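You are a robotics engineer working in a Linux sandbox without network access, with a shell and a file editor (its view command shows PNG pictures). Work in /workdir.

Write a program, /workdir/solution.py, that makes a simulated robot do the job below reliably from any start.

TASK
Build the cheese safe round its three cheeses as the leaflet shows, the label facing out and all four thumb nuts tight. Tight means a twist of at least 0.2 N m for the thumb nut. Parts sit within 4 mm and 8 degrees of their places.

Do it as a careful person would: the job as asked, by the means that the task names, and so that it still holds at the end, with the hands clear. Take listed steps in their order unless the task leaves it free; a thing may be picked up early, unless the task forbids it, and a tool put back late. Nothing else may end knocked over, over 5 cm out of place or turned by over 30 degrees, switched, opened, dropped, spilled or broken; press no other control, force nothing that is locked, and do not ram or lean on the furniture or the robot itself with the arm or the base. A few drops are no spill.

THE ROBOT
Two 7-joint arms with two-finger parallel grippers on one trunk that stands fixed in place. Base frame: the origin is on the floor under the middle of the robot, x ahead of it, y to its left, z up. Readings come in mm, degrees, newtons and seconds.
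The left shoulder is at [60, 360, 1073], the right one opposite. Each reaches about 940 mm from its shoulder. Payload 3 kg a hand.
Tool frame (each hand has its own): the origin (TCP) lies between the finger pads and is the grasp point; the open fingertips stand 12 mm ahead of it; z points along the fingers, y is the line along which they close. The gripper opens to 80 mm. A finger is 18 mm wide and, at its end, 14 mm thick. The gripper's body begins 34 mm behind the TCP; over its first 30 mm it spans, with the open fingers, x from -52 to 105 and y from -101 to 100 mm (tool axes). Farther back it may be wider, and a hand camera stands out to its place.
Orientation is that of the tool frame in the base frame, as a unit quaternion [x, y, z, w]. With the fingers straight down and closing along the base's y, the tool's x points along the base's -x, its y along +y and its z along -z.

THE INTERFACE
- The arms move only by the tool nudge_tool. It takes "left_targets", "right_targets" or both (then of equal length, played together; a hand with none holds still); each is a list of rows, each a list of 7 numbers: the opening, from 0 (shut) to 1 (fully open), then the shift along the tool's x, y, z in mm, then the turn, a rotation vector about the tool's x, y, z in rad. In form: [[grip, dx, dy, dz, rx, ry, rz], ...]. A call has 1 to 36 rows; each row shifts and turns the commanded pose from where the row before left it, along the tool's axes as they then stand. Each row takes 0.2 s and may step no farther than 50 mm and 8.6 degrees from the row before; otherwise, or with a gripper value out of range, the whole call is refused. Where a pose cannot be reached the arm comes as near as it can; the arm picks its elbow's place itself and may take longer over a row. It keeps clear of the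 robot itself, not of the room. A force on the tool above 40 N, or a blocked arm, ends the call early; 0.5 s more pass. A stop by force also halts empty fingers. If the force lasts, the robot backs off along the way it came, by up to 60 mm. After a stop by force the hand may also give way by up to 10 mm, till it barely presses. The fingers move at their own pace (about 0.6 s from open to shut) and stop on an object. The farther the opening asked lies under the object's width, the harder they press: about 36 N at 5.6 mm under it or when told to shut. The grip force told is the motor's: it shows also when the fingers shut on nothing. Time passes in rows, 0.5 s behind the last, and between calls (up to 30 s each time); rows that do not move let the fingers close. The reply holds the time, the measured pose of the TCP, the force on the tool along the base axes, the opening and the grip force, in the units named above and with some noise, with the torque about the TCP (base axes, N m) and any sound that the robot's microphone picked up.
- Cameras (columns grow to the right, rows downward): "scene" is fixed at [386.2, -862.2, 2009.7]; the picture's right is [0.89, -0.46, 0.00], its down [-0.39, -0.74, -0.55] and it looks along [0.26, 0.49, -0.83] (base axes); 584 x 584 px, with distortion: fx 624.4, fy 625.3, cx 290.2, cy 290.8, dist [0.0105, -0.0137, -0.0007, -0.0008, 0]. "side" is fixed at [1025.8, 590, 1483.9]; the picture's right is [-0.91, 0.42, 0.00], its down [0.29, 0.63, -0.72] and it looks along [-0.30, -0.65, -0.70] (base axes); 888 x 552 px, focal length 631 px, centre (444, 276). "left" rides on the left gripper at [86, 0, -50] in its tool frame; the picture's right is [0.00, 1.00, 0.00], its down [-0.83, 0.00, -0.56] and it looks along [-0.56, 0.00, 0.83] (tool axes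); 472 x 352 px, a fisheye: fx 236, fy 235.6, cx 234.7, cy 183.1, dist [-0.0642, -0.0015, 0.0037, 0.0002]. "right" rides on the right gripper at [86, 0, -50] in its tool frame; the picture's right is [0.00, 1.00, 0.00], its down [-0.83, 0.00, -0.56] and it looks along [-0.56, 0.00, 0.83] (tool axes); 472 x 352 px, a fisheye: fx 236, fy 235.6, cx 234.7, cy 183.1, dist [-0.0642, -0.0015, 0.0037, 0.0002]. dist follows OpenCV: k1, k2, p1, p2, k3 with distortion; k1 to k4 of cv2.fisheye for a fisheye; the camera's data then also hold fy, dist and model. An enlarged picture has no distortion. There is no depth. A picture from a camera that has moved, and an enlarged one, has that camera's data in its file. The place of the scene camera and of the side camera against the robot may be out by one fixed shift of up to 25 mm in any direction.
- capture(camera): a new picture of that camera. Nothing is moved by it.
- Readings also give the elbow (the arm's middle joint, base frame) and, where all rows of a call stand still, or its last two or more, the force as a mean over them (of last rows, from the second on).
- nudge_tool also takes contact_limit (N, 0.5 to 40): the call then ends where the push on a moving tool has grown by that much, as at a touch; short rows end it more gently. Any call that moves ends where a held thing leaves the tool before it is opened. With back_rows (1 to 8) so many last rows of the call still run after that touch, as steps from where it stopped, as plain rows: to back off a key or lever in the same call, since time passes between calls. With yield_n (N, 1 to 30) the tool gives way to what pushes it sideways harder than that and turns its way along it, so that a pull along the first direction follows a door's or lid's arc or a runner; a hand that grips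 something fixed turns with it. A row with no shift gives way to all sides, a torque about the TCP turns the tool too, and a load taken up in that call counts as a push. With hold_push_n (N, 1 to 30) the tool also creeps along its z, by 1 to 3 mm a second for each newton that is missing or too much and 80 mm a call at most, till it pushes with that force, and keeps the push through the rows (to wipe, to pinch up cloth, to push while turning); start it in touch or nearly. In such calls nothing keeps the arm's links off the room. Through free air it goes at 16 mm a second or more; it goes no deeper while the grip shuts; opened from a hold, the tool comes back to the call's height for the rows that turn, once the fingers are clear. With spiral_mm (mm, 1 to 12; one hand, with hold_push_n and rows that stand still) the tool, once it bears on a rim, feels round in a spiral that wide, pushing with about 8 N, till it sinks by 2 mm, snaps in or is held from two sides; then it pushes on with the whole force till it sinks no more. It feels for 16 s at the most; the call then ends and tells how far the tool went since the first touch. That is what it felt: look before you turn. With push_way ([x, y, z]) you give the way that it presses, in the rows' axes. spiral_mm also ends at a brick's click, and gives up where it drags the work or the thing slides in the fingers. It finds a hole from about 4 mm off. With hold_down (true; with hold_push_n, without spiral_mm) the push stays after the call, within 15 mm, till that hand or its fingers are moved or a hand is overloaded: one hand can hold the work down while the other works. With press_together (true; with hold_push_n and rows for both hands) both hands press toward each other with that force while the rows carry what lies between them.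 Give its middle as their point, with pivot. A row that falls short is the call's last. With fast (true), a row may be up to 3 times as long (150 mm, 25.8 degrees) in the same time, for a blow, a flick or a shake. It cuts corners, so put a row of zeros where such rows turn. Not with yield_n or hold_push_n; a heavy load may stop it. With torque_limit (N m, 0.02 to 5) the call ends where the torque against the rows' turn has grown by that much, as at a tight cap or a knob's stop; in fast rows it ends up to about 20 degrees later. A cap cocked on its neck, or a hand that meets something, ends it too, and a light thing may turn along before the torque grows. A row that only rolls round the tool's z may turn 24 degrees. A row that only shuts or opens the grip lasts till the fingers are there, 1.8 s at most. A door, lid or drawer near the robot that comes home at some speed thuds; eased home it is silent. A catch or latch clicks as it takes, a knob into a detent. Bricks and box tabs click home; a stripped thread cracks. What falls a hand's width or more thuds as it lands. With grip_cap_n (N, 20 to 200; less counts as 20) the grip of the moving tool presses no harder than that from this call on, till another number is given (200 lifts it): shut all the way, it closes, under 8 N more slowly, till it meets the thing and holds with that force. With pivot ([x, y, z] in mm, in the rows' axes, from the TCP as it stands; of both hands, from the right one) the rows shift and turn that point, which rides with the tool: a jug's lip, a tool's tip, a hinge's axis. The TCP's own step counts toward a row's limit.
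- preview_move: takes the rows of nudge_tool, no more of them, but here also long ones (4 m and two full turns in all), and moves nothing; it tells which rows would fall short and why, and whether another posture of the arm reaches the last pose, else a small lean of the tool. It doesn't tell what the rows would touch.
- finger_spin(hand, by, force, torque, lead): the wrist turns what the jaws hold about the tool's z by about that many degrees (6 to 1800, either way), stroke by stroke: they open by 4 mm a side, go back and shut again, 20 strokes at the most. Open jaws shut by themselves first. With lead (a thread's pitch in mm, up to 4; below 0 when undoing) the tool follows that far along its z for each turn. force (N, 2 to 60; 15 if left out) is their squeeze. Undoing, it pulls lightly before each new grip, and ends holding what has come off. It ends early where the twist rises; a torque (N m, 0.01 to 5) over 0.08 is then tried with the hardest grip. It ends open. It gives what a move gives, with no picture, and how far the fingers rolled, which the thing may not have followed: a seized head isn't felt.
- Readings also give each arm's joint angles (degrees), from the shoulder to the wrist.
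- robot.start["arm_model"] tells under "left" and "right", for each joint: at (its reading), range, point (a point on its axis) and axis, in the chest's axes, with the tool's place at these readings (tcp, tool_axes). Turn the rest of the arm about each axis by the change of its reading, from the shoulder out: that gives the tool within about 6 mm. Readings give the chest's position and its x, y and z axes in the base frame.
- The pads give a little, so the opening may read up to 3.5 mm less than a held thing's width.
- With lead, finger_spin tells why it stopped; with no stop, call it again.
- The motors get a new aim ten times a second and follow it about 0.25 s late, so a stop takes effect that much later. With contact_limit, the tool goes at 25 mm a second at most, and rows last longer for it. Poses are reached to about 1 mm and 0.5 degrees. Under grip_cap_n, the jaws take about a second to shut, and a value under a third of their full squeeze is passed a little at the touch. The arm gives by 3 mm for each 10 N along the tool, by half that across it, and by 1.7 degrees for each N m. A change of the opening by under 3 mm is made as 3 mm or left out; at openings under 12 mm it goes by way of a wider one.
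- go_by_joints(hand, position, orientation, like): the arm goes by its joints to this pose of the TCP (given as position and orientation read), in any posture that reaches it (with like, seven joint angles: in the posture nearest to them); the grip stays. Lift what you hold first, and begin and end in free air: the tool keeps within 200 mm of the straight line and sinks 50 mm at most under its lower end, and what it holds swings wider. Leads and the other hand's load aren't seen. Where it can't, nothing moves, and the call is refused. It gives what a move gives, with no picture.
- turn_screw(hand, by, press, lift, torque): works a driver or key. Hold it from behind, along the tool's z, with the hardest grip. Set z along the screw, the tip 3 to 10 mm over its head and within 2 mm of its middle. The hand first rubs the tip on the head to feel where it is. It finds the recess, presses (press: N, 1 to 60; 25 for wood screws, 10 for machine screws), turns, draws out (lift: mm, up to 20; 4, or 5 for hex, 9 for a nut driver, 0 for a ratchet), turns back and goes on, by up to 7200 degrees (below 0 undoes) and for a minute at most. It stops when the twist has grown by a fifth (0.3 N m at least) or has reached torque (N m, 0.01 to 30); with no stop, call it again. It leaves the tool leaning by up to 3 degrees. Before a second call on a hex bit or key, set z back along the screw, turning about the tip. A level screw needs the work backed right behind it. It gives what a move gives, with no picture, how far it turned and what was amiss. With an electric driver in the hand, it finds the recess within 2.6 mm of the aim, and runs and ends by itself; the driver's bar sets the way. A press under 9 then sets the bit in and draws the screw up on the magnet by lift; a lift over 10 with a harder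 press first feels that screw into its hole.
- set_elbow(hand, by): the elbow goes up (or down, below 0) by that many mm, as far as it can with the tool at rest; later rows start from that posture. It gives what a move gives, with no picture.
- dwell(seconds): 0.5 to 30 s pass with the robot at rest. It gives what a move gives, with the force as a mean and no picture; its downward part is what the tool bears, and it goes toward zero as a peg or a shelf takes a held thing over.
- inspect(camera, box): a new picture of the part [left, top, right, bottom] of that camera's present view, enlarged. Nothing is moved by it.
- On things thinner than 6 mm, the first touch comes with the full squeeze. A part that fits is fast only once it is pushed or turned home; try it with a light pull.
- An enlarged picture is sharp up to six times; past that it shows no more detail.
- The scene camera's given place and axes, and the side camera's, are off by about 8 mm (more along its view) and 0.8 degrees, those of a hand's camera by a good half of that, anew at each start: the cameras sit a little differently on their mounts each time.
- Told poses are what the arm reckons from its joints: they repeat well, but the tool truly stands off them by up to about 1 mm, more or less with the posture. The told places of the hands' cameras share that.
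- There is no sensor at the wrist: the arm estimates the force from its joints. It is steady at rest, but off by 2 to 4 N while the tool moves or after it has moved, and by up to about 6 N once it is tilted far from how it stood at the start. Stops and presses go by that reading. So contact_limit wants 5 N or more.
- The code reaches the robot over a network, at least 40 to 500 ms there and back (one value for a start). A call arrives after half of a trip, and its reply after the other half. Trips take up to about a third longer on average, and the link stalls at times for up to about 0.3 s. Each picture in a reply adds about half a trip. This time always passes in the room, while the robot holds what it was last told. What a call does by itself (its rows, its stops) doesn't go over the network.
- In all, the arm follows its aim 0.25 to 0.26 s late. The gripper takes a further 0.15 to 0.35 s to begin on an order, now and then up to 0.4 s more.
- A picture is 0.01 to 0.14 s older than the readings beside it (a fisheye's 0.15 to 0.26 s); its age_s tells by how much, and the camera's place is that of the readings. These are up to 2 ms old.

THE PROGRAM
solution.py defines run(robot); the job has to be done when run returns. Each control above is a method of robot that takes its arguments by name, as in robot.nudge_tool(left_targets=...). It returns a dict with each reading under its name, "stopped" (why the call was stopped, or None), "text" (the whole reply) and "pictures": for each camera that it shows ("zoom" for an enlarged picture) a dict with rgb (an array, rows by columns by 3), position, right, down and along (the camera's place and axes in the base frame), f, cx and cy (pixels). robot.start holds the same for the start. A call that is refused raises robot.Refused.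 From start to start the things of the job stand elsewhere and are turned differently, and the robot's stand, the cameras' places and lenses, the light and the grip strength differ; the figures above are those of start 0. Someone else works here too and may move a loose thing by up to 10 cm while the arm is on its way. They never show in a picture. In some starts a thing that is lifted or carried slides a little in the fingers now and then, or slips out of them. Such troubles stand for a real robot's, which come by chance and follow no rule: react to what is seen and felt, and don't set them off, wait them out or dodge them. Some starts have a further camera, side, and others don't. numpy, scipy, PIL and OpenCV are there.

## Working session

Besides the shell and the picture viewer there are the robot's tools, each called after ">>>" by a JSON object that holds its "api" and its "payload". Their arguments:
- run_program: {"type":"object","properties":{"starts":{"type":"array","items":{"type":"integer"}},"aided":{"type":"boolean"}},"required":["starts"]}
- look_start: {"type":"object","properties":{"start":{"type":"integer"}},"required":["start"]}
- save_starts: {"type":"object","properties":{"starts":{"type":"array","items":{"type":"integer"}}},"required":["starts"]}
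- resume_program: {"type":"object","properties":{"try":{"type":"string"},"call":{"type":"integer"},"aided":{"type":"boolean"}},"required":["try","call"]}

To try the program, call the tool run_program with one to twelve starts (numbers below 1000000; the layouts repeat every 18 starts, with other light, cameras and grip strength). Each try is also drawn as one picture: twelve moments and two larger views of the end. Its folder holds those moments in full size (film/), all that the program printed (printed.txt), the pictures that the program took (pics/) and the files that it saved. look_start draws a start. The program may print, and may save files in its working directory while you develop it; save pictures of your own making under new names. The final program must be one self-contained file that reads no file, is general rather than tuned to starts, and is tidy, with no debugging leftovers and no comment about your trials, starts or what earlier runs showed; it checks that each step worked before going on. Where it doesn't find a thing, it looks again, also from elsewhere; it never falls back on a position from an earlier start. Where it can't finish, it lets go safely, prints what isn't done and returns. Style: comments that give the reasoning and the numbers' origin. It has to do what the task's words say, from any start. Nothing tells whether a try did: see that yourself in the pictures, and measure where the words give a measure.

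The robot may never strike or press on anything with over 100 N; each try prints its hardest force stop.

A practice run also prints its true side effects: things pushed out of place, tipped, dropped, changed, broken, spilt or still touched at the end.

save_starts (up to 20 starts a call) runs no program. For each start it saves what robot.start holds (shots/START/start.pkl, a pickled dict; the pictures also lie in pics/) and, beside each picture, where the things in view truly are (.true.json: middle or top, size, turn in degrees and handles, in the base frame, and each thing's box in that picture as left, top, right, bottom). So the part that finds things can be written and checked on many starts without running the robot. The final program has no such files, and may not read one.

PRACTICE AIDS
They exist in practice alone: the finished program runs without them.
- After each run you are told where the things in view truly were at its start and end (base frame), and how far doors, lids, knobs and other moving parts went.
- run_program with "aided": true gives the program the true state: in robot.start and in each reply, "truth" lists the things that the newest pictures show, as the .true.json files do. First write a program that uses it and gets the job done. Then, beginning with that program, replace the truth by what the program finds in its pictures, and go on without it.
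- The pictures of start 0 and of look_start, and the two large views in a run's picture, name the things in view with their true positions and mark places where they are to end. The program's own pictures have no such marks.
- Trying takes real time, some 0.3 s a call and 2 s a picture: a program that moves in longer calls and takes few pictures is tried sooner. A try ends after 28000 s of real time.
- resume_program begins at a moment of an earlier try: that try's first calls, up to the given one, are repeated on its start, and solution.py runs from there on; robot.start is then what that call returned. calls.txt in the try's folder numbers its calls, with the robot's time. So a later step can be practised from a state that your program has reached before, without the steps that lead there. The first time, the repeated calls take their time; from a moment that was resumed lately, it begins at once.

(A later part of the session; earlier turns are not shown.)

```bash
cd /workdir; cat dev/builder.py
```

```text
# ----------------------------------------------------------------------------
# Grips
# ----------------------------------------------------------------------------

NUT_HOLD = 15.0     # the TCP's height over a nut's underside


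def roof_grips():
    """By the handle. Where the arm is too short for that the hand leans; the light roof turns with the pads."""
    return [Grip(tool_pose(0, 0, 27, yaw, 0, lean), 16, 19, hover=70, drawback=abs(lean),
                 settled=tool_pose(0, 0, 27, yaw))
            for lean in (0, 3, -3, 6, -6, 9, -9, 12, -12) for yaw in (0, 180)]


def rim_grips():
    """One finger in the base's recess, one outside its long edge. Off the middle,
    away from the camera's side, so that the camera clears the rod."""
    return [Grip(tool_pose(-side * along, 69.7 * edge, 27.5, 90 - 90 * side), 46.6, 5, hover=60)
            for along in (15, 22, 30) for side in (-1, 1) for edge in (-1, 1)]


def rack_grips():
    """By an end bar, 11 mm towards the camera, so that the rod passes between the hand's body and the camera."""
    return [Grip(tool_pose(82 * end, 11 * side, 25.5, 90 * side), 8, 15, hover=70)
            for end in (-1, 1) for side in (-1, 1)]


def cheese_grips(kind):
    """Low down, where the cone is nearly upright too, and a little towards the rack's
    middle, which keeps the hand's body off the rods. A cheese is round, so the
    hand may come from any side; squarely across the slate is best."""
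    height, width = {"goat cheese": (15, 44.8), "washed cheese": (16, 44), "ashed cheese": (17, 42)}[kind]
    depth = SHAPES[kind].high[2] - height + 12
    return [Grip(turn("z", about) @ tool_pose(-3 * np.sign(CHEESES[kind]), 0, height, yaw), width, depth,
                 hover=depth + 25, drawback=abs(about) / 10, shut=width - 3.5)
            for about in range(-90, 90, 15) for yaw in (0, 180)]


def post_grips():
    """At the very top, so that the hand's body stays 4 mm over the rod when the post is home."""
    return [Grip(tool_pose(0, 0, POST_HEIGHT - 8, yaw), 26, 20) for yaw in (0, 90, 180, 270)]


def corner_grips(panel):
    """A top corner, with the hand tilted back in the panel's plane. That reaches
    farther, and leaves the top rail free for the other hand."""
    half = panel.shape.high[0]
    return [Grip(tool_pose(end * (half - inward), 0, PANEL_HEIGHT - 0.8 * inward, 90 - 90 * end, -tilt), 6,
                 1.3 * inward + 12, drawback=(12 - inward) + abs(tilt - 45) / 5)
            for end in (-1, 1) for inward in (12, 9, 6) for tilt in (35, 45, 55, 65)]


def rail_grip(panel, end):
    """The top rail, upright, so near one end that the camera looks down on that end's face."""
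    return Grip(tool_pose(end * (panel.shape.high[0] - 42), 0, PANEL_HEIGHT - 8, 90 - 90 * end), 6, 20)


def nut_grips():
    """The fingertips end 3 mm over the nut's underside. It has no front, so its own x is taken along the tool's."""
    return [Grip(tool_pose(0, 0, NUT_HOLD, yaw), 25, 15, settled=tool_pose(0, 0, NUT_HOLD, 0))
            for yaw in range(0, 360, 15)]


# ----------------------------------------------------------------------------
# Sliding the base
# ----------------------------------------------------------------------------

def slide_route(start, obstacles, grip, arm, goal_cost):
    """The base's poses on the cheapest way to a good goal, on a lattice of 10 mm
    and 5 degrees. goal_cost takes a function that carries a point of the base to
    all poses of the lattice, and their yaws."""
    low, high = np.array(TABLE_AREA)
    free = np.pad(np.ones((high - low) // 2, np.uint8), 1)

    def cells(points):
        return tuple(np.moveaxis(((points[..., :2] - low) / 2 + 1).astype(int).clip(0, np.array(free.shape) - 1), -1, 0))

    free[cells(obstacles)] = 0
    room_map = 2 * cv2.distanceTransform(free, cv2.DIST_L2, 5)
    steps = np.stack(np.meshgrid(np.arange(-30, 11), np.arange(-55, 11), np.arange(-9, 10), indexing="ij"), -1)
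    x, y, yaws = np.moveaxis(steps * (10, 10, 5) + (*start[:2, 3], yaw_of(start)), -1, 0)
    cos, sin = np.cos(np.radians(yaws)), np.sin(np.radians(yaws))

    def carried(point):
        return np.stack([x + cos * point[0] - sin * point[1], y + sin * point[0] + cos * point[1],
                         np.full(x.shape, TABLE + point[2])], -1)

    fingers = apply(grip.pose, corners((-9, -grip.opening / 2 - 14, 0), (9, grip.opening / 2 + 14, 0)))
    outline = np.vstack([along_edges(rectangle(118, 93, 0), 12)[0], corners((-118, -93, 0), (118, 93, 0)), fingers])
    room = np.min([room_map[cells(carried(point))] for point in outline], 0)
    toll = np.where((room > 3) & (arm.spare_reach(carried(grip.pose[:3, 3])) > 6), 1 + 150 / room.clip(3) ** 2, np.inf)
    number = np.arange(toll.size).reshape(toll.shape)
    first = number[(steps == 0).all(-1)][0]
    toll.flat[first] = 1
    inner = np.argwhere(np.isfinite(toll))
    links = []
    for move in lattice((-1, -1, -1), (1, 1, 1), 1).astype(int):
        a, b = tuple(inner.T), tuple((inner + move).clip(0, np.array(toll.shape) - 1).T)
        links.append(np.column_stack([number[a], number[b], 10 * np.linalg.norm(move) * toll[b]]))
    links = np.vstack(links)
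    links = links[np.isfinite(links[:, 2]) & (links[:, 0] != links[:, 1])]
    graph = coo_matrix((links[:, 2], links[:, :2].T.astype(int)), shape=(toll.size,) * 2)
    cost, before = dijkstra(graph, indices=first, return_predecessors=True)
    cost = cost + np.where(room > 8, goal_cost(carried, yaws), np.inf).ravel()
    if not np.isfinite(cost.min()):
        raise Failure("there is no way to slide the base to where the arm can work on it")
    route = [cost.argmin()]
    while route[-1] != first:
        route.append(before[route[-1]])
    return [placed(x.flat[i], y.flat[i], TABLE, yaws.flat[i]) for i in route[::-1]]


# ----------------------------------------------------------------------------
# The job
# ----------------------------------------------------------------------------

CHEESES = {"goat cheese": -52, "ashed cheese": 0, "washed cheese": 52}     # along the rack, as the leaflet shows
PANELS = ("labelled panel", "long panel", "short panel")
# Each panel with the rods that it stands between. The front is the base's -y side.
WALLS = [("long panel", ((-95, 70), (95, 70))), ("short panel", ((95, -70), (95, 70))),
         ("short panel", ((-95, -70), (-95, 70))), ("labelled panel", ((-95, -70), (95, -70)))]
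HAND_OVER = (610, -20, TABLE + 50)      # where the left hand holds a panel out for the right one
POST_YAWS = {(-95, -70): 0, (95, -70): 90, (95, 70): 180, (-95, 70): 270}     # both grooves face along the walls

# All fits have about 1 mm of play. Where a part lands on a rim, these steps to the side are tried in turn.
SIDESTEPS = [(0, 0), (0, 0), (0.7, 0.7), (-0.7, -0.7), (0.7, -0.7), (-0.7, 0.7), (1.3, 0), (-1.3, 0), (0, 1.3), (0, -1.3)]
GROOVE_STEPS = [0, 0, 1.2, -1.2, 0.5, -0.5, 2.3, -2.3]

# A panel goes in one corner at a time. Each stage names the corner that it tests (0 near, 1 far) and its
# poses: the near corner's distance from its groove's floor, its depth, and how much higher the far corner is.
# Backing the near end against its groove's floor gives the far corner all of the play.
ENTRY = [(0, [(2.5, 4, 10)]), (1, [(-0.2, 4, 7), (-0.3, 7, 1.5)]), (1, [(0.3, 15, 0.5)])]

PITCH = 1.0         # of the rods' M6 thread
STROKE = 280.0      # what the wrist can turn through, with 15 degrees to spare at each end
TIGHT = 0.4         # twice the twist that is asked for, as the arm's reading of it is only good to 0.1 N m


class Builder(Bench):
    def __init__(self, robot):
        super().__init__(robot)
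        self.surveys = 0
        self.label_side = -1    # the sign of y on the labelled panel's outer face

    def steps(self):
        steps = [("look round", self.survey), ("clear the roof out of the way", self.park_roof),
                 ("bring the base within reach", self.fetch_base), ("rack", self.fit_rack),
                 ("slide the base to the work place", self.slide_to_work)]
        steps += [(kind, partial(self.set_cheese, kind)) for kind in CHEESES]
        steps += [(f"post {i + 1}", partial(self.set_post, rod)) for i, rod in enumerate(RODS)]
        steps += [(kind, partial(self.set_panel, kind, rods)) for kind, rods in WALLS]
        steps += [("roof", self.set_roof)]
        steps += [(f"nut {i + 1}", partial(self.set_nut, rod)) for i, rod in enumerate(RODS)]
        return steps

    def carry_out(self, step):
        """A step takes up from wherever its part is, so after a mishap it can simply be begun again."""
        for attempt in range(6):
            try:
                if attempt:
                    self.recover()
                for arm in self.arms:
                    self.ease_posture(arm)
                return step()
            except Mishap as mishap:
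                print(f"Starting the step again: {mishap}.")
        raise Failure("it went wrong six times")

    def follow(self, leader):
        """The base and what is built on it go together: where one of them is tells where all are."""
        if leader.seat is not None:
            pose = leader.pose @ inverse(leader.seat)
            self.base.pose = placed(*pose[:3, 3], yaw_of(pose))
        for part in self.built():
            part.pose = self.base.pose @ part.seat

    # -- what is where

    def survey(self):
        """Each new attempt looks from other places."""
        self.parts, views, sightings = [], [], []
        jog = np.array([-8, 30, 0, 10]) * (-1) ** self.surveys * ((self.surveys + 1) // 2)
        self.surveys += 1
        for arm in self.arms:
            arm.camera.mount = nominal_mount()
        for stances in LOOK_ROUND:
            views += self.look_from(np.array(stances) + jog)
            if not self.parts:
                for view in views:
                    learn_table_tone(view)
                for kind in ("base", "roof"):
                    poses = candidates(views[1:], SHAPES[kind], *TABLE_AREA, 1)
                    if not poses:
                        raise Mishap(f"the {kind} is not to be seen")
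                    self.parts.append(Part(kind, nearest_turn(poses[0], -90, 180)))
            for view in views[-2:]:
                for part in self.parts:
                    seen = apply(view.seen_pose(part), part.shape.points)
                    if view.shows(seen).mean() > 0.7 and np.linalg.norm(seen, axis=1).mean() < 520:
                        arm = getattr(self, view.camera.hand)
                        sightings.append(sighting(self.enlarged(arm, apply(part.pose, part.shape.points), 15), part))
        cameras = [trace.view.camera for trace in calibrate(filter(None, sightings))]
        if min(cameras.count(arm.camera) for arm in self.arms) < 2:
            raise Mishap("too little was seen to tell how the cameras sit")
        for kind, count, foot in [("rack", 1, 0), ("slate", 1, 0), *[(cheese, 1, SLATE_TOP) for cheese in CHEESES],
                                  ("post", 4, 0), ("nut", 4, 0), ("labelled panel", 1, STAND_FLOOR),
                                  ("long panel", 1, STAND_FLOOR)]:
            if len(self.find(kind, views, count, attitude=shift(z=foot))) < count:
                raise Mishap(f"a {kind} is not to be seen")
        # The short panels, half hidden, stand in the stand's two inner slots; each is looked at again before use.
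        first, last = self.all_of(*PANELS)
        last.pose = nearest_turn(last.pose, yaw_of(first.pose), 180)
        self.parts += [Part("short panel", between(first.pose, last.pose, share)) for share in (1 / 3, 2 / 3)]
        for cheese in self.all_of(*CHEESES):
            cheese.pose = nearest_turn(placed(*cheese.place, yaw_of(self.all_of("slate")[0].pose)), -90, 180)
        self.parts += [Part("stand", panel.pose @ shift(z=-STAND_FLOOR)) for panel in self.all_of(*PANELS)]

    # -- step 1: the base, where the right arm reaches all four rods

    def park_roof(self):
        """The base has to pass where the roof lies. The roof waits at the table's
        right end, crosswise, with its middle 60 mm inside the edge."""
        arm = self.right
        roof = self.fetch("roof", roof_grips())
        self.lift(arm, 15)
        cloud = self.cloud()
        spots = [placed(x, TABLE_AREA[0][1] + 60, TABLE, yaw) for x in range(680, 780, 30) for yaw in (0, 180)]
        self.put_down(arm, max(spots, key=lambda spot: clearance(self.tool_for(arm, spot), 16, cloud, roof)
                               - abs(arm.twist(self.tool_for(arm, spot))) / 5))

    def slide_base(self, grip, goal_cost):
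        """With the fingers shut on the base or its rack."""
        arm, base = self.right, self.base
        route = slide_route(base.pose, self.cloud([base, *self.built()]), grip, arm, goal_cost)
        hold = inverse(base.pose) @ arm.aim
        try:
            self.move({arm: [pose @ hold for pose in route[::-2][::-1]]}, step=30, settle=1)
        finally:
            base.pose = arm.pose @ inverse(hold)
            base.pose = placed(*base.place[:2], TABLE, yaw_of(base.pose))
            self.follow(base)

    def rack_seat_grips(self, spare):
        """The rack's grips that the arm can also keep at the base."""
        return [grip for grip in rack_grips()
                if self.right.reaches(self.base.pose @ shift(z=FLOOR) @ grip.pose, spare)]

    def fetch_base(self):
        arm, base = self.right, self.base

        def goal_cost(carried, yaws):
            spare = np.max([arm.spare_reach(carried(grip.pose[:3, 3])) for grip in rack_grips()], 0)
            return np.where(spare > 35, 0, np.inf)

        for _ in range(3):
            if self.rack_seat_grips(20):
                return
            grip = self.take(arm, base, rim_grips())
            if not grip:
                raise Failure("the base is out of reach")
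            self.leave(arm)
            self.slide_base(grip, goal_cost)
            self.let_go(arm)
            self.check_base(arm)
        raise Failure("the base doesn't come along")

    # -- setting parts in

    def loose(self, kind):
        return [part for part in self.all_of(kind) if part.seat is None]

    def on_base(self, part):
        return (np.abs(apply(inverse(self.base.pose), self.pose_of(part)[:3, 3])[:2]) < self.base.shape.high[:2]).all()

    def check_base(self, arm):
        """See where the base is now; under the roof it is hidden, and the roof tells instead."""
        self.base.pose = placed(*self.base.place[:2], TABLE, yaw_of(self.base.pose))
        self.follow(self.base)
        board = next((part for part in self.built() if part.kind == "roof"), self.base)
        lost = self.look(arm, [board]) and self.look(arm, [board], reach=18)
        if lost:
            self.search(board)
        self.follow(board)
        if lost:
            raise Mishap("the base wasn't where it had been")

    def fetch(self, kind, grips):
        """Get a part of this kind into the right hand, and clear of what bore it.
< truncated lines 291-414 >
...p 3: the cheeses

    def set_cheese(self, kind):
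        """Each keeps the turn that it had on the slate, as far as the rods leave the hand room for that."""
        arm = self.right
        self.fetch(kind, cheese_grips(kind))
        cloud = self.cloud()

        def cost(seat):
            tool = self.tool_for(arm, self.base.pose @ seat)
            cramped = clearance(tool, arm.grip.opening, cloud) < 1.5 or not arm.reaches(tool)
            return abs(yaw_of(seat)) + 1000 * cramped

        seat = min((placed(CHEESES[kind], 0, FLOOR + SLAT_TOP, yaw) for yaw in range(-180, 180, 15)), key=cost)
        self.bring_over(seat, 20)
        self.move({arm: [self.tool_for(arm, self.base.pose @ seat, 5)]})
        self.feel(arm, self.tool_for(arm, self.base.pose @ seat, -0.5), 6.0, 1.5)
        self.release(seat)

    # -- step 4: the posts

    def set_post(self, rod):
        arm, seat, mouth = self.right, placed(*rod, FLOOR, POST_YAWS[rod]), ROD_TOP - FLOOR
        self.fetch("post", [grip for grip in post_grips() if abs(arm.twist(self.base.pose @ seat @ grip.pose)) < 135])
        self.travel(arm, self.against_table(arm, self.tool_for(arm, self.base.pose @ seat, mouth + 28)))
        self.check_hold(arm)
        self.bring_over(seat, mouth + 14, see_hold=False)
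        target = self.ease_in(self.base.pose @ seat, mouth + 3, mouth - 6, may_swing=False)
        self.lower(self.tool_for(arm, target, 12))
        self.ease_in(self.base.pose @ seat, 9, -1.5, may_swing=False)       # the socket's rim is 6 high
        self.release(seat)

    # -- steps 5 and 6: the panels

    def hand_over(self, panel):
        """The left hand holds the panel out, far end to the right, just over the table;
        the right one looks at its face and at its end, and takes it by the top rail."""
        left, right = self.left, self.right
        end = -np.sign(left.grip.pose[0, 3])
        grip = rail_grip(panel, end)
        self.travel(left, self.tool_for(left, placed(*HAND_OVER, -90 * end)))
        self.leave(left)
        try:
            above = panel.pose @ grip.pose @ shift(z=-grip.hover)
            views = []
            for pose in (above @ shift(65, 25, -30) @ turn("z", 65), above):
                self.travel(right, pose, grip.opening, make_room=False)
                views.append(self.enlarged(right, apply(panel.pose, panel.shape.skin), 10))
            if fit(views, {panel: HELD_OUT}, self.in_room(), 16, (3, 2, 1.2, 0.8, 0.6))[panel] < 0.4:
                raise Mishap(f"the {panel.kind} can't be made out in the left hand")
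            if panel.kind == "labelled panel":
                self.label_side = label_side(views[0], panel)
            self.reach_round(right, panel.pose @ grip.pose, grip)
            self.close_on(right, panel, grip)
        except Mishap:
            panel.pose, panel.hand, left.held = inverse(left.pose) @ panel.pose, left.name, panel
            raise
        self.let_go(left)

    def fetch_panel(self, kind):
        """From the stand by way of the left hand; or out of its grooves again, if it didn't sit right."""
        left, right = self.left, self.right
        panel = self.in_work if self.in_work in self.loose(kind) else min(
            self.loose(kind), key=lambda part: np.linalg.norm(part.place - left.shoulder))
        if not panel.hand:
            arm, grips = (right, [rail_grip(panel, -1), rail_grip(panel, 1)]) if self.on_base(panel) else (
                left, corner_grips(panel))
            if not self.take(arm, panel, grips):
                raise Failure(f"the {kind} can't be taken where it stands")
            self.feel(arm, raised(arm.aim, 32 if arm is left else 160), limit=10.0)
        if left.held:
            self.hand_over(panel)
        return panel

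    def check_panel_hold(self):
        """Across the pads by its edges, between them by its end face. Returns that face as it looks now."""
        arm, panel = self.right, self.right.held
        view, before = self.view_of_held(arm), panel.pose
        fit([view], {panel: ACROSS_PADS}, reach=4)
        panel.pose = EndFace(view, panel).measured_pose()
        if panel.pose is None or fit([view], {panel: ACROSS_PADS}, reach=0)[panel] < 0.45:
            panel.pose = before
            raise Mishap(f"the {panel.kind} doesn't sit in the fingers as it did")
        return EndFace(view, panel)

    def wall(self, rods, seen=False):
        """A frame at the floor of the first rod's groove, level with the posts' tops, with x towards
        the other groove; on request from pictures, as each post has 1 mm of play on its rod."""
        arm = self.right
        tops = [Part("post top", self.base.pose @ placed(*rod, EAVES, POST_YAWS[rod])) for rod in rods]
        for top in tops if seen else ():
            expected, view = top.pose, self.enlarged(arm, apply(top.pose, top.shape.skin), 8)
            if not view or fit([view], {top: IN_SOCKET}, [self.base, arm.held], 4)[top] < 0.7 or gap(expected, top.pose)[0] > 5:
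                raise Mishap("a post's top can't be made out")
        near, far = (top.place + GROOVE * max(top.pose[:3, :2].T, key=lambda axis: axis @ (other.place - top.place))
                     for top, other in (tops, tops[::-1]))
        return placed(*near[:2], self.base.place[2] + EAVES, np.degrees(np.arctan2(*(far - near)[1::-1])))

    def tool_at_wall(self, wall, along, depth, rise=0.0, near=0.0, far=0.0):
        """Where the tool has to be for the held panel's lower corner on the camera's side to be `along` from
        its groove's floor and `depth` deep, the far corner `rise` higher, and the two `near` and `far` aside."""
        panel = self.right.held
        half, end = panel.shape.high[0], np.sign(panel.pose[0, 0])
        lie = turn("z", np.degrees((far - near) / (2 * half))) @ turn("y", -np.degrees(rise / (2 * half)))
        return wall @ shift(along, near, -depth) @ lie @ inverse(panel.pose @ placed(end * half, 0, 0, 90 + 90 * end))

    def enter_grooves(self, rods, aside):
        """Returns the wall's frame and the sidesteps with which both corners went in."""
        arm, misses = self.right, [0, 0]
        while max(misses) < len(GROOVE_STEPS):
            # Right over its slot the panel would hide one of the posts, and the other would hide its foot.
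            self.travel(arm, self.tool_at_wall(self.wall(rods), 1, -36, 0, aside, aside))
            face = self.check_panel_hold()
            self.check_base(arm)
            wall, sidesteps = self.wall(rods, seen=True), [GROOVE_STEPS[count] for count in misses]
            along, _, rise = ENTRY[0][1][0]
            self.move({arm: [self.tool_at_wall(wall, along, depth, rise, *sidesteps) for depth in (-36, -4)]}, settle=1)
            for corner, poses in ENTRY:
                # A corner that lands on a post swings the panel by 2 degrees or more; a rub, by a third of that.
                if any(self.feel(arm, self.tool_at_wall(wall, *pose, *sidesteps), 6.0, 1.5) > 1.5 for pose in poses) \
                        or EndFace(self.view_of_held(arm), arm.held).moved_since(face) > 0.5:
                    misses[corner] += 1
                    break
            else:
                return wall, sidesteps
            self.feel(arm, raised(arm.aim, 50), limit=12.0)
        raise Mishap(f"the {arm.held.kind} doesn't find its grooves")

    def set_panel(self, kind, rods):
        arm, panel = self.right, self.fetch_panel(kind)
        middle = apply(self.base.pose, (*np.mean(rods, 0), DECK))
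        outward = (middle - self.base.place) * (1, 1, 0)

        def drawback(rods):
            tool = self.tool_at_wall(self.wall(rods), 0, 0)
            label_inside = kind == "labelled panel" and self.label_side * (tool @ panel.pose)[:3, 1] @ outward < 0
            return abs(arm.twist(tool)) + 1000 * label_inside

        rods = min((rods, rods[::-1]), key=drawback)
        # The panel is measured beside its slot: outside, against the table, where the arm allows that.
        aside = 45 * np.sign(self.wall(rods)[:3, 1] @ outward)
        if not arm.is_at_ease(self.tool_at_wall(self.wall(rods), 1, -36, 0, aside, aside)):
            aside = -aside
        wall, sidesteps = self.enter_grooves(rods, aside)
        self.lower(self.tool_at_wall(wall, 0.8, EAVES - DECK - 4, 0, *sidesteps))
        if self.feel(arm, self.tool_at_wall(wall, 0.8, EAVES - DECK + 1, 0, *sidesteps), 6.0, 1.5) > 3.5:
            raise Mishap(f"the {kind} doesn't reach the base")
        yaw = yaw_of(inverse(self.base.pose) @ self.pose_of(panel))
        seat = placed(*np.mean(rods, 0), DECK, 90 * round(yaw / 90))
        self.let_go(arm)
        heading = np.degrees(np.arctan2(outward[1], outward[0]))
        faces = [tool_pose(*middle[:2], TABLE + ROD_TOP + 40, heading + turned) for turned in (0, 30, -30, 50, -50)]
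        self.see_seated(panel, seat, next(pose for pose in faces if abs(arm.twist(pose)) < 125))
        if kind == "labelled panel":
            self.label_side = label_side(self.enlarged(arm, apply(panel.pose, panel.shape.skin)), panel)
            if self.label_side * panel.pose[:3, 1] @ outward < 0:
                raise Mishap("the label faces inward")
        panel.seat = seat

    # -- step 7: the roof

    def set_roof(self):
        arm, seat, mouth = self.right, shift(z=EAVES), ROD_TOP - EAVES
        if arm.held or self.on_base(self.all_of("roof")[0]):
            self.put_down(arm, self.fetch("roof", roof_grips()).home)
        # The held roof hides everything, so the rods are looked at first, from where the hand will be.
        self.travel(arm, self.base.pose @ tool_pose(0, 0, ROD_TOP + 90, 0), 80)
        self.check_base(arm)
        self.fetch("roof", roof_grips())
        seat = min((seat, seat @ turn("z", 180)),
                   key=lambda seat: abs(arm.twist(self.tool_for(arm, self.base.pose @ seat))))
        self.bring_over(seat, mouth + 14, see_base=False)
        target = self.ease_in(self.base.pose @ seat, mouth + 4, mouth - 8, may_swing=True)
        self.lower(self.tool_for(arm, target, 4))
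        if self.feel(arm, self.tool_for(arm, target, -1.5), 6.0, 1.5) > 4:
            raise Mishap("the roof doesn't reach the posts")
        self.release(seat)

    # -- step 8: the nuts

    def is_on_rod(self, nut, rod):
        if nut not in self.loose("nut"):
            return False
        x, y, z = apply(inverse(self.base.pose), self.pose_of(nut)[:3, 3])
        return np.hypot(x - rod[0], y - rod[1]) < 8 and EAVES < z < ROD_TOP - 3

    def find_rod(self, rod):
        """Its tip, from two sides at right angles; the wrist ends wound back for the first stroke."""
        arm, tip = self.right, Part("rod end", self.base.pose @ shift(*rod, ROD_TOP))
        views = []
        for twist in (STROKE / 2 - 90, STROKE / 2):
            self.travel(arm, self.tool_for(arm, placed(*tip.place, arm.easy_yaw(tip.place) + twist), 22))
            views.append(self.enlarged(arm, apply(tip.pose, tip.shape.skin), 10))
        if fit(views, {tip: STANDING_ROUND}, reach=5)[tip] < 0.5:
            raise Mishap("the rod's tip can't be made out")
        return placed(*tip.place, arm.easy_yaw(tip.place) + STROKE / 2)

    def start_nut(self, rod):
        """A nut slides 6 mm onto its rod before the thread takes. Set on the tip up to 2 mm off, it
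        centres itself when it is turned under a light push."""
        arm = self.right
        for _ in range(3):
            nut = self.fetch("nut", nut_grips())
            place = apply(self.base.pose, (*rod, ROD_TOP))
            self.bring_over(placed(*rod, ROD_TOP, arm.easy_yaw(place) + STROKE / 2 - 90 - yaw_of(self.base.pose)), 22)
            if abs(nut.place[2] - NUT_HOLD) < 2:
                break
            self.put_down(arm, self.free_spot(arm))     # it has slid, and may hang askew
        else:
            raise Mishap("the nut keeps sliding in the fingers")
        tip = self.find_rod(rod)
        self.move({arm: [self.tool_for(arm, tip, 3)]}, settle=1)
        for way in (1, -1, 1):
            self.feel(arm, raised(arm.aim, tip[2, 3] - 7 - (arm.aim @ nut.pose)[2, 3]), 6.0, 1.2)
            if self.pose_of(nut)[2, 3] < tip[2, 3] - 3.5:
                return nut
            self.play({arm: arm.rows([raised(arm.aim, -1.5)], 1.0) + arm.roll(way * STROKE)})
        raise Mishap("the nut doesn't go onto its rod")

    def stroke(self, nut, shut, torque, step):
        """Wind the wrist back with open fingers, shut them, and turn the nut, following it down its thread.
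        Returns whether the twist has risen to `torque`."""
        arm = self.right
        rows = []
        if arm.twist(arm.aim) < 0:
            arm.opening = 33.0
            upright = tool_pose(*arm.aim[:2, 3], nut.place[2] + NUT_HOLD, yaw_of(arm.aim))
            rows = arm.still(1) + arm.rows([upright], 5.0) + arm.roll(arm.twist(arm.aim) - STROKE / 2)
        arm.opening = shut
        if self.play({arm: rows + arm.still(1)}) or not arm.pinches(arm.grip):
            raise Mishap("the nut isn't between the fingers")
        before, seated = arm.twist(arm.aim), self.base.place[2] + EAVES + ROOF
        lead = min(PITCH * (before + STROKE / 2) / 360, nut.place[2] - seated)
        rows = arm.rows([raised(arm.aim, -lead)], 1.0) + arm.roll(before + STROKE / 2, step)
        stopped = self.play({arm: rows}, torque_limit=torque)
        if stopped and ("limit at" in stopped or "reach" in stopped):
            raise Mishap(stopped)
        sunk = PITCH * (before - arm.twist(arm.pose)) / 360
        nut.pose = shift(*arm.pose[:2, 3], max(nut.place[2] - sunk, seated))
        return bool(stopped)

    def set_nut(self, rod):
        arm, nut = self.right, self.in_work
        if self.is_on_rod(nut, rod) and not arm.held:
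            self.take(arm, nut, nut_grips())
        if not (arm.held and self.is_on_rod(nut, rod)):
            nut = self.start_nut(rod)
        self.leave(arm)
        # Six turns bring it onto the roof. A quick stroke stops late, so it is made with
        # the lightest grip, which slips before it can harm the thread; the last are slow.
        for _ in range(11):
            if self.stroke(nut, 22.0, 0.25, 23.9):
                break
        if not any(self.stroke(nut, 0.0, TIGHT, 4.0) for _ in range(3)):
            raise Mishap("the nut doesn't come tight")
        self.let_go(arm)
        self.check_base(arm)
        seat = shift(*rod, EAVES + ROOF)
        self.see_seated(nut, seat, arm.aim)
        nut.seat = seat


def run(robot):
    builder = Builder(robot)
    steps = builder.steps()
    for number, (name, step) in enumerate(steps):
        try:
            builder.carry_out(step)
        except Exception as error:      # whatever it was, nothing may stay in the hands
            print(f"Giving up at '{name}': {error}. Not done: {', '.join(name for name, _ in steps[number:])}.")
            break
    else:
        print("The cheese safe is built.")
    builder.stand_down()
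```

```bash
cd /workdir; sed -n 286,418p dev/builder.py
```

```text
        if lost:
            raise Mishap("the base wasn't where it had been")

    def fetch(self, kind, grips):
        """Get a part of this kind into the right hand, and clear of what bore it.
        The left hand passes on, over the table, what lies too far."""
        for _ in range(5):
            if self.left.held:
                self.put_down(self.left, self.free_spot(self.left))
            arm = self.right
            if not arm.held:
                parts = [self.in_work] if self.in_work in self.loose(kind) else self.loose(kind)
                choices = [(arm, part) for arm in (self.right, self.left) for part in parts
                           if self.best_grip(arm, part, grips)]
                if not choices:
                    raise Failure(f"no {kind} can be taken where it stands")
                arm, part = choices[0]
                if not self.take(arm, part, grips):
                    continue
            if self.on_base(arm.held):
                self.withdraw(arm)
            self.lift(arm, 15)
            if arm is self.right:
                return arm.held
        raise Mishap(f"no {kind} came to hand")

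    def bring_over(self, seat, height, see_hold=True, see_base=True):
        """Hold the part `height` mm over its seat, by pictures of how it sits in the fingers and of the base."""
        arm = self.right
        for _ in range(3):
            before = self.tool_for(arm, self.base.pose @ seat, height)
            self.travel(arm, before)
            if see_hold:
                self.check_hold(arm)
            if see_base:
                self.check_base(arm)
            distance, angle = gap(before, self.tool_for(arm, self.base.pose @ seat, height))
            if distance < 3 and angle < 2:
                return

    def lower(self, goal):
        """Slide the held part down its guides. A stop may be no more than a rub, so it gets three tries."""
        arm = self.right
        for _ in range(3):
            if self.feel(arm, goal) < 2.5:
                return
            self.lift(arm, 3)
        raise Mishap(f"the {arm.held.kind} sticks on its way down")

    def ease_in(self, target, above, below, may_swing):
        """Lower the held part from `above` to `below` mm over the target. Where it lands on a rim
        instead, the hand feels that or the part swings in the fingers: try again a little to the side.
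        Returns the target as it was met."""
        arm = self.right
        for sidestep in SIDESTEPS:
            aim = target @ shift(*sidestep)
            self.move({arm: [self.tool_for(arm, aim, above)]}, settle=1)
            touched, hold = self.feel(arm, self.tool_for(arm, aim, below), 6.0, 1.5) > 4, arm.held.pose
            swung = may_swing and not touched and self.check_hold(arm, SWUNG) > 1.5
            arm.held.pose = hold
            if not touched and not swung:
                return aim
            self.lift(arm, above - below + 8 if may_swing else 3)
            if may_swing:
                self.check_hold(arm)
        raise Mishap(f"the {arm.held.kind} doesn't go in")

    def see_seated(self, part, seat, viewpoint):
        """See that the part has stayed in its seat; from a second side, if in doubt.
        Along the line of sight a picture is good to about 1.5 mm."""
        arm = self.right
        for pose in (viewpoint, raised(viewpoint, 110) @ turn("z", 50 * np.sign(arm.twist(viewpoint)))):
            if gap(arm.aim, pose)[0] > 1:
                self.travel(arm, arm.within_reach(pose))
            part.pose = self.base.pose @ seat
            missing = self.look(arm, [part], freedoms={part: SEATED if len(part.shape.boxes) else STANDING_ROUND})
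            distance, angle = gap(part.pose, self.base.pose @ seat)
            if not missing and distance < 3.5 and angle < 5:
                return
            if part.kind != "roof":     # which hides the base
                self.check_base(arm)
        raise Mishap(f"the {part.kind} doesn't sit right")

    def release(self, seat):
        arm, part = self.right, self.right.held
        self.let_go(arm)
        self.see_seated(part, seat, arm.aim)
        part.seat = seat

    # -- step 2: the rack

    def fit_rack(self):
        arm, rack, seat = self.right, self.all_of("rack")[0], shift(z=FLOOR)
        if arm.held and not arm.reaches(self.tool_for(arm, self.base.pose @ seat)):
            self.put_down(arm, rack.home)       # the base has been moved
        if not arm.held:
            self.fetch_base()
            rack.pose = nearest_turn(rack.pose, yaw_of(self.base.pose), 180)
        self.fetch("rack", self.rack_seat_grips(15))
        self.bring_over(seat, ROD_TOP)
        self.move({arm: [self.tool_for(arm, self.base.pose @ seat, 19)]}, step=25, settle=1)
        self.check_hold(arm)
        self.check_base(arm)
        self.ease_in(self.base.pose @ seat, 9, -1, may_swing=True)
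        self.release(seat)

    def slide_to_work(self):
        arm, rack = self.right, self.all_of("rack")[0]

        def spare_reach(carried):
            return np.min([arm.spare_reach(carried((*rod, ROD_TOP + POST_HEIGHT))) for rod in RODS], 0)

        def goal_cost(carried, yaws):
            spare = spare_reach(carried)
            return np.where(spare > 25, 4 * np.abs(wrap(yaws + 90)) + 3 * np.maximum(80 - spare, 0), np.inf)

        grip = self.take(arm, rack, rack_grips())
        if not grip:
            raise Failure("the rack's bar is out of reach")
        self.leave(arm)
        self.follow(rack)
        self.slide_base(Grip(rack.seat @ grip.pose, grip.width, grip.depth), goal_cost)
        self.let_go(arm)
        self.lift(arm, 100)
        self.check_base(arm)
        if spare_reach(partial(apply, self.base.pose)) < 15:
            raise Mishap("the base hasn't come along")

    # -- step 3: the cheeses

    def set_cheese(self, kind):
        """Each keeps the turn that it had on the slate, as far as the rods leave the hand room for that."""
        arm = self.right
```

```bash
cd /workdir; cat dev/arms.py; cat dev/lg; cat dev/x3.py; cat dev/build.py; cat dev/wrapdev.py dev/rec.py
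```

```text
# ----------------------------------------------------------------------------
# The arms
# ----------------------------------------------------------------------------

class Mishap(Exception):
    """Something did not go as planned; the step looks again and starts over."""


def tool_pose(x, y, z, yaw, tilt=0.0, lean=0.0):
    """Fingers down with the camera's side heading to `yaw`, then tilted about
    the tool's y and leaned about its x. These six numbers are a 'stance'."""
    return placed(x, y, z, yaw) @ turn("x", 180) @ turn("y", tilt) @ turn("x", lean)


class Arm:
    def __init__(self, name, start):
        self.name, self.side = name, 1 if name == "left" else -1
        self.shoulder = np.array([60.0, 360.0 * self.side, 1073.0])
        # Out of the other arm's way, and 600 mm from the shoulder: at about 520 the upper arm stands upright,
        # where the first and third joints lose their hold on each other.
        self.rest = tool_pose(640, 470, 1020, 180) if name == "left" else tool_pose(630, -540, 1020, 180)
        self.held = self.grip = None
        self.opening = 80.0         # as asked; `width` is as measured
        self.read(start)
        self.camera = Camera(name, start["pictures"][name], self.pose)

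    def read(self, reply, rows=None):
        """`aim` is the commanded pose, from which the next rows count. The tool sticks and slips
        about it by 0.4 mm at random, so after rows that ran through, a reading corrects it only in part."""
        axes = Rotation.from_quat(reply[self.name + "_orientation"]).as_matrix()
        self.pose = frame(reply[self.name + "_position"], axes)
        self.width = reply[self.name + "_gripper_width"]
        self.squeeze = reply[self.name + "_grip_force"]
        self.force = np.array(reply[self.name + "_contact_force"])
        self.joints = reply[self.name + "_joint angles"]
        if rows is None:
            self.aim = self.pose
        else:
            for row in rows:
                self.aim = self.aim @ from_step(np.array(row[1:]))
            self.aim = between(self.aim, self.pose, 0.6 if np.abs(self.force).max() < 4 else 0.0)

    def pinches(self, grip):
        """Is something of the grip's width between the fingers? The pads give by up to 3.5 mm."""
        return grip.width - 4.5 < self.width < grip.width + 2.5 and self.squeeze > 2

    def easy_yaw(self, place):
        """The middle of the 310 degrees that the wrist can turn through there."""
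        x, y = np.asarray(place)[:2] - self.shoulder[:2]
        return 180 + np.degrees(np.arctan2(y, x)) - 45 * self.side

    def twist(self, pose):
        return wrap(yaw_of(pose) - self.easy_yaw(pose[:3, 3]))

    def stance(self, pose):
        _, pitch, roll = Rotation.from_matrix(pose[:3, :3]).as_euler("ZYX", degrees=True)
        return np.r_[pose[:3, 3], self.easy_yaw(pose[:3, 3]) + self.twist(pose), -pitch, wrap(roll - 180)]

    def spare_reach(self, places, fingers=-UP):
        """From the arm model: the wrist's middle lies 207 mm behind the TCP and
        88 mm aside, and stays within 719 mm of the shoulder."""
        wrist = places - 207 * fingers - self.shoulder
        return 719 - np.hypot(wrist @ fingers, np.linalg.norm(np.cross(wrist, fingers), axis=-1) - 88)

    def reaches(self, pose, spare=8.0):
        return self.spare_reach(pose[:3, 3], pose[:3, 2]) >= spare and abs(self.twist(pose)) < 145

    def is_at_ease(self, pose):
        """Neither nearly stretched nor near the upright."""
        return self.reaches(pose, 15) and np.linalg.norm((pose[:3, 3] - self.shoulder)[:2]) > 575

    def within_reach(self, pose, spare=4.0):
        """The pose, drawn level towards the shoulder as far as need be."""
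        inward = (self.shoulder - pose[:3, 3]) * (1, 1, 0)
        poses = (frame(share * inward) @ pose for share in np.arange(0, 0.6, 0.004))
        return next((p for p in poses if self.spare_reach(p[:3, 3], p[:3, 2]) >= spare), pose)

    def climb(self, pose, height):
        """Poses from this one up to a height, straight up as far as the arm is long enough."""
        rise = max(height - pose[2, 3], 0)
        return [pose] + [self.within_reach(shift(z=z) @ pose) for z in np.linspace(0, rise, int(rise / 44 + 1.99))[1:]]

    def route(self, poses, step, degrees):
        """Poses from here through the given ones, no more than a step apart."""
        route, stance = [self.aim], self.stance(self.aim)
        for pose in poses:
            way = self.stance(pose) - stance
            count = int(np.ceil(max(np.linalg.norm(way[:3]) / step, np.linalg.norm(way[3:]) / degrees, 1e-6)))
            route += [tool_pose(*(stance + way * (i + 1) / count)) for i in range(count)]
            stance = stance + way
        return route

    def rows(self, poses, step, degrees=8.0):
        route = self.route(poses, step, degrees)
        return [[self.opening / 80, *map(float, to_step(inverse(a) @ b))] for a, b in zip(route, route[1:])]

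    def still(self, count):
        return [[self.opening / 80] + [0.0] * 6] * count

    def roll(self, degrees, step=23.9):
        """Rows that only roll about the fingers, clockwise from above; they may be 24 degrees long."""
        count = max(1, int(np.ceil(abs(degrees) / step)))
        return [[self.opening / 80] + [0.0] * 5 + [float(np.radians(degrees / count))]] * count


class Rig:
    """Moves and pictures; keeps the arms' readings up to date."""

    def __init__(self, robot):
        self.robot = robot
        self.left, self.right = self.arms = Arm("left", robot.start), Arm("right", robot.start)

    def play(self, rows, **options):
        """Play {arm: rows} together. Returns why they were stopped, if they were."""
        count = max(map(len, rows.values()))
        for first in range(0, count, 36):
            now = {arm: (own + arm.still(count - len(own)))[first:first + 36] for arm, own in rows.items()}
            reply = self.robot.nudge_tool(**{arm.name + "_targets": own for arm, own in now.items()}, **options)
            stopped = reply["stopped"] or next((key for key in reply if "out of reach" in key), None)
            for arm, own in now.items():
                arm.read(reply, None if stopped else own)
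            if stopped:
                return stopped
        return None

    def move(self, routes, step=45.0, settle=0):
        """Move {arm: poses} through free air; `settle` still rows let the arms come to rest."""
        stopped = self.play({arm: arm.rows(poses, step) + arm.still(settle) for arm, poses in routes.items()})
        if stopped:
            raise Mishap(stopped)
        for arm, poses in routes.items():
            distance, angle = gap(arm.pose, poses[-1])
            if distance > 6 or angle > 3:
                raise Mishap(f"the {arm.name} arm ended {distance:.0f} mm and {angle:.0f} degrees off its aim")

    def picture(self, arm):
        picture = self.robot.capture(camera=arm.name)["pictures"][arm.name]
        return View(picture, arm.camera, arm.width)

    def enlarged(self, arm, points, margin=6.0):
        """An enlarged picture round these points and `margin` mm more, or None if they are out of view."""
        lens = arm.camera.lens
        seen = apply(inverse(arm.pose @ arm.camera.mount), points)
        seen = seen[seen[:, 2] > np.cos(np.radians(52)) * np.linalg.norm(seen, axis=1)]
        if not len(seen):
            return None
        pixels = to_pixels(lens, seen)
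        border = margin * lens["f"] / np.linalg.norm(seen, axis=1)[:, None]
        low, high = (pixels - border).min(0), (pixels + border).max(0)
        # Six times is the most that shows more detail: a box of 472 / 6 pixels.
        half = np.maximum((high - low) / 2, 39)
        size = np.array([472, 352])
        box = np.r_[np.maximum((low + high) / 2 - half, 0), np.minimum((low + high) / 2 + half, size)]
        if (box[2:] - box[:2]).min() < 20:
            return None
        picture = self.robot.inspect(camera=arm.name, box=[int(b) for b in box])["pictures"]["zoom"]
        return View(picture, arm.camera, arm.width)
#!/bin/bash
# lg RUN from to [width]
awk "/===== $2 /{p=1} /===== $3 /{p=0} p" /workdir/runs/$1/log.txt | grep '^\[' | sed 's/{.contact_limit.: \([0-9]*\).0}/CL\1/; s/stopped nudge_tool.*as was asked.*/STOP/; s/ M\[[^]]*\]//g; s/  */ /g' | cut -c1-${4:-150}
def EXTRA(b,S):
    if S not in ONLY: return
    arm=b.right; R=b.robot; N=R.note; nut=b.in_work
    N('===== 21 extra')
    g=nut_grips()[0]; yaw=arm.easy_yaw(nut.place)+100
    b.travel(arm,tool_pose(*nut.place[:2],nut.place[2]+60,yaw),38); b.reach_round(arm,tool_pose(*nut.place[:2],nut.place[2]+15,yaw),g)
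    if S==ONLY[0]:
        for tq in (.25,.4):
            r=R.finger_spin(hand='right',by=90,force=15,torque=tq,lead=1.0); arm.read(r)
            N('SPIN',tq,r['stopped'],arm.stance(arm.pose),{k:v for k,v in r.items() if k[:4] not in ('left','ches','text','pict','righ')})
    else:
        b.set_opening(arm,0)
        for k in range(14):
            b.play({arm:arm.roll(1.5)+arm.still(2)})
        for k in range(4):
            b.play({arm:arm.roll(10,2)+arm.still(2)})
    b.set_opening(arm,38); b.lift(arm,40)
#!/usr/bin/env python3
"""build.py [final] [stop=N] [resume=RUN:step] [skip=a,b] [extra=file]"""
import sys,pickle,base64,pickletools,io
D='/workdir/dev/'; A=dict((a.split('=',1)+[''])[:2] for a in sys.argv[1:])
src=''.join(open(D+f+'.py').read() for f in 'geo shapes vision finder arms bench builder'.split())
if 'final' not in A:
    res='None'
    if 'resume' in A:
        run,i=A['resume'].split(':'); raw=open(f'/workdir/runs/{run}/ck{int(i):02d}.pkl','rb').read()
        f=io.BytesIO(raw)
        for op,_,_ in pickletools.genops(f): pass
        n=pickle.load(f); res=repr((int(i),n,base64.b64encode(raw).decode())); print('resume at call',n)
    src+=open(D+'rec.py').read()+open(D+'wrapdev.py').read()
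    src+=f"RESUME={res}\nSTOP={A.get('stop',99)}\nSKIP={A.get('skip','').split(',')}\nONLY=[{A.get('only','')}]\nEXTRA=None\n"
    if 'extra' in A: src+=open(D+A['extra']).read()
open('/workdir/solution.py','w').write(src); compile(src,'solution.py','exec')
import os as _os
np.set_printoptions(suppress=True,precision=2,linewidth=200)
_REC=None
def _e(a,b): return to_step(inverse(a)@b)*[1,1,1,57.3,57.3,57.3]
def _p(P): return np.r_[P[:3,3],yaw_of(P),tilt_of(P)]
def _overlay(view,parts,others):
    im=view.rgb.clip(0,255).astype('u1').copy()
    for t in traces_of([view],parts,others,0.6):
        good=t.weight*(np.abs(t.linearise()[0])<np.maximum(.5*t.scale,.7))>.3
        for q,g in zip(t.pixels,good): cv2.circle(im,(int(q[0]*16),int(q[1]*16)),9,(0,255,255) if g else (255,0,255),-1,cv2.LINE_AA,4)
    return im
_fit0=fit
def fit(views,freedoms,others=(),*a,**k):
    before={p:p.pose for p in freedoms}
    r=_fit0(views,freedoms,others,*a,**k)
    if _REC and 'widths' not in k and not (len(views)==1 and a==() and k.get('reach')==0):
        for p in freedoms: _REC.note('  fit',p.kind,p.hand or '','sup %.2f'%r[p],'d',_e(before[p],p.pose),'at',to_step(inverse(before[p]@inverse(before[p]))@p.pose@turn('x',180))*[1,1,1,57.3,57.3,57.3] if p.hand else _p(p.pose))
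        if views and _REC.n>_SURVEYED[0]:
            ims=[cv2.resize(_overlay(v,list(freedoms),list(dict.fromkeys([*others,*freedoms]))),(472,472)) for v in views]
            _os.makedirs('ov',exist_ok=True); cv2.imwrite(f'ov/{_REC.n:04d}_{list(freedoms)[0].kind.split()[0]}.jpg',np.hstack(ims)[...,::-1],[1,88])
    return r
_SURVEYED=[0]
_held0=fit_held
def fit_held(view,part,sigma,others):
    p0=part.pose; r=_held0(view,part,sigma,others)
    if _REC:
        _REC.note('  hold',part.kind,'sup %.2f'%r,'d(tool)',_e(np.eye(4),part.pose@inverse(p0)),'at',_e(np.eye(4),part.pose@turn('x',180)))
        _os.makedirs('ov',exist_ok=True); cv2.imwrite(f'ov/{_REC.n:04d}_hold_{part.kind.split()[0]}.jpg',cv2.resize(_overlay(view,[part],others),(472,472))[...,::-1],[1,88])
    return r
_mp0,_ms0,_ls0=EndFace.measured_pose,EndFace.moved_since,label_side
_ei0=EndFace.__init__
def _ei(s,view,panel): _ei0(s,view,panel); s.dev=view,panel
def _mp(s):
    r=_mp0(s); view,panel=s.dev
    _REC.note('  endface foot',s.foot(),None if r is None else _e(np.eye(4),r@inverse(s.pose)),'at',None if r is None else _e(np.eye(4),r@inverse(panel.pose@inverse(s.pose)@inverse(rail_grip(panel,np.sign(r[0,0])).pose))))
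    return r
def _ms(s,e):
    r=_ms0(s,e); _REC.note('  moved %.2f'%r); return r
EndFace.__init__,EndFace.measured_pose,EndFace.moved_since=_ei,_mp,_ms
def label_side(view,panel):
    r=_ls0(view,panel); pose=view.seen_pose(panel); side=np.sign(inverse(pose)[1,3])
    red=lambda xs: view.colours(to_pixels(view.lens,apply(pose,[(x,3*side,RAIL+z) for x in xs for z in(4,7,10)]))[None])[0,:,0].mean()
    _REC.note('  label',r,'seen side',side,'ratio %.2f'%(red(range(-24,25,3))/red((-46,-42,-38,38,42,46)))); return r
_play0=Rig.play
def _play(s,rows,**o):
    r=_play0(s,rows,**o)
    _REC.note('play',*[f'{a.name[0]}{len(q)} {a.stance(a.pose)} w{a.width} g{s.robot.last.get(a.name+"_grip_force")} F{a.force} M{np.array(s.robot.last[a.name+"_moment"])}' for a,q in rows.items()],o or '',s.robot.last.get('heard') or '')
    return r
Rig.play=_play
class _Pk(_pickle.Pickler):
    def persistent_id(s,o):
        if isinstance(o,Recorder): return 'robot'
        if isinstance(o,Shape):
            for k,v in SHAPES.items():
                if v is o: return 'shape:'+k
        if isinstance(o,type) and globals().get(o.__name__) is o: return 'class:'+o.__name__
class _Up(_pickle.Unpickler):
    def persistent_load(s,i):
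        return _REC if i=='robot' else SHAPES[i[6:]] if i[:6]=='shape:' else globals()[i[6:]]
def run(robot):
    global _REC
    robot=_REC=Recorder(robot); first=0
    if RESUME:
        import io,base64
        first,n0,blob=RESUME; b=_Up(io.BytesIO(base64.b64decode(blob))).load(); robot.n=n0
        if 'left_position' in robot.start:
            for a in b.arms: a.read(robot.start)
    else: b=Builder(robot)
    steps=b.steps(); import re
    S=int((re.findall(r'start(\d+)$',_os.getcwd())or[-1])[0]); skip=SKIP if not ONLY or S in ONLY else []
    try:
        for i,(name,step) in enumerate(steps):
            if i<first or name in skip: continue
            if i>=STOP: break
            with open(f'ck{i:02d}.pkl','wb') as f: _Pk(f).dump(b); _pickle.dump(robot.n,f)
            robot.note('=====',i,name); t=robot.clock
            _SURVEYED[0]=10**9 if i==0 else 0
            b.carry_out(step)
            print(i,name,'%.0f'%(robot.clock-t),end='; ')
        with open(f'ck{i if i>=STOP else i+1:02d}.pkl','wb') as f: _Pk(f).dump(b); _pickle.dump(robot.n,f)
        if EXTRA: EXTRA(b,S)
        if STOP>50: b.stand_down(); print('DONE %.0f'%robot.clock)
    except Exception as e:
        robot.note('EXC',_traceback.format_exc()); print('\nFAILED',name,repr(e))
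        b.stand_down()
_print0=print
def print(*a,**k):
    _print0(*a,**k)
    if _REC and 'end' not in k and 'file' not in k: _REC.note('PRINT',*a)


# ---------------------------------------------------------------- dev wrapper
import pickle as _pickle, time as _time, traceback as _traceback
class Recorder:
    def __init__(s, robot):
        s._r=robot; s.start=robot.start; s.Refused=robot.Refused; s.n=0; s.clock=robot.start.get('clock',0)
        s.f=open('record.pkl','wb'); s.log=open('log.txt','w'); s._dump('start',{},robot.start)
    def _dump(s,name,kw,r):
        if isinstance(r,dict):
            r=dict(r); r['pictures']={c:{**{k:v for k,v in p.items() if k!='rgb'},'png':cv2.imencode('.png',p['rgb'])[1]} for c,p in r.get('pictures',{}).items()}
        _pickle.dump((name,kw,r),s.f); s.f.flush()
    def note(s,*a):
        print(f'[{s.n} {s.clock:.0f}]',*a,file=s.log); s.log.flush()
    def __getattr__(s,name):
        def call(**kw):
            try: r=getattr(s._r,name)(**kw)
            except s.Refused as e:
                s.n+=1; s._dump(name,kw,str(e)); s.note('REFUSED',name,e); raise
            s.n+=1; s.clock=r.get('clock',s.clock); s._dump(name,kw,r); s.last=r
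            if r.get('stopped'): s.note('stopped',name,r['stopped'][:110])
            return r
        return call
```

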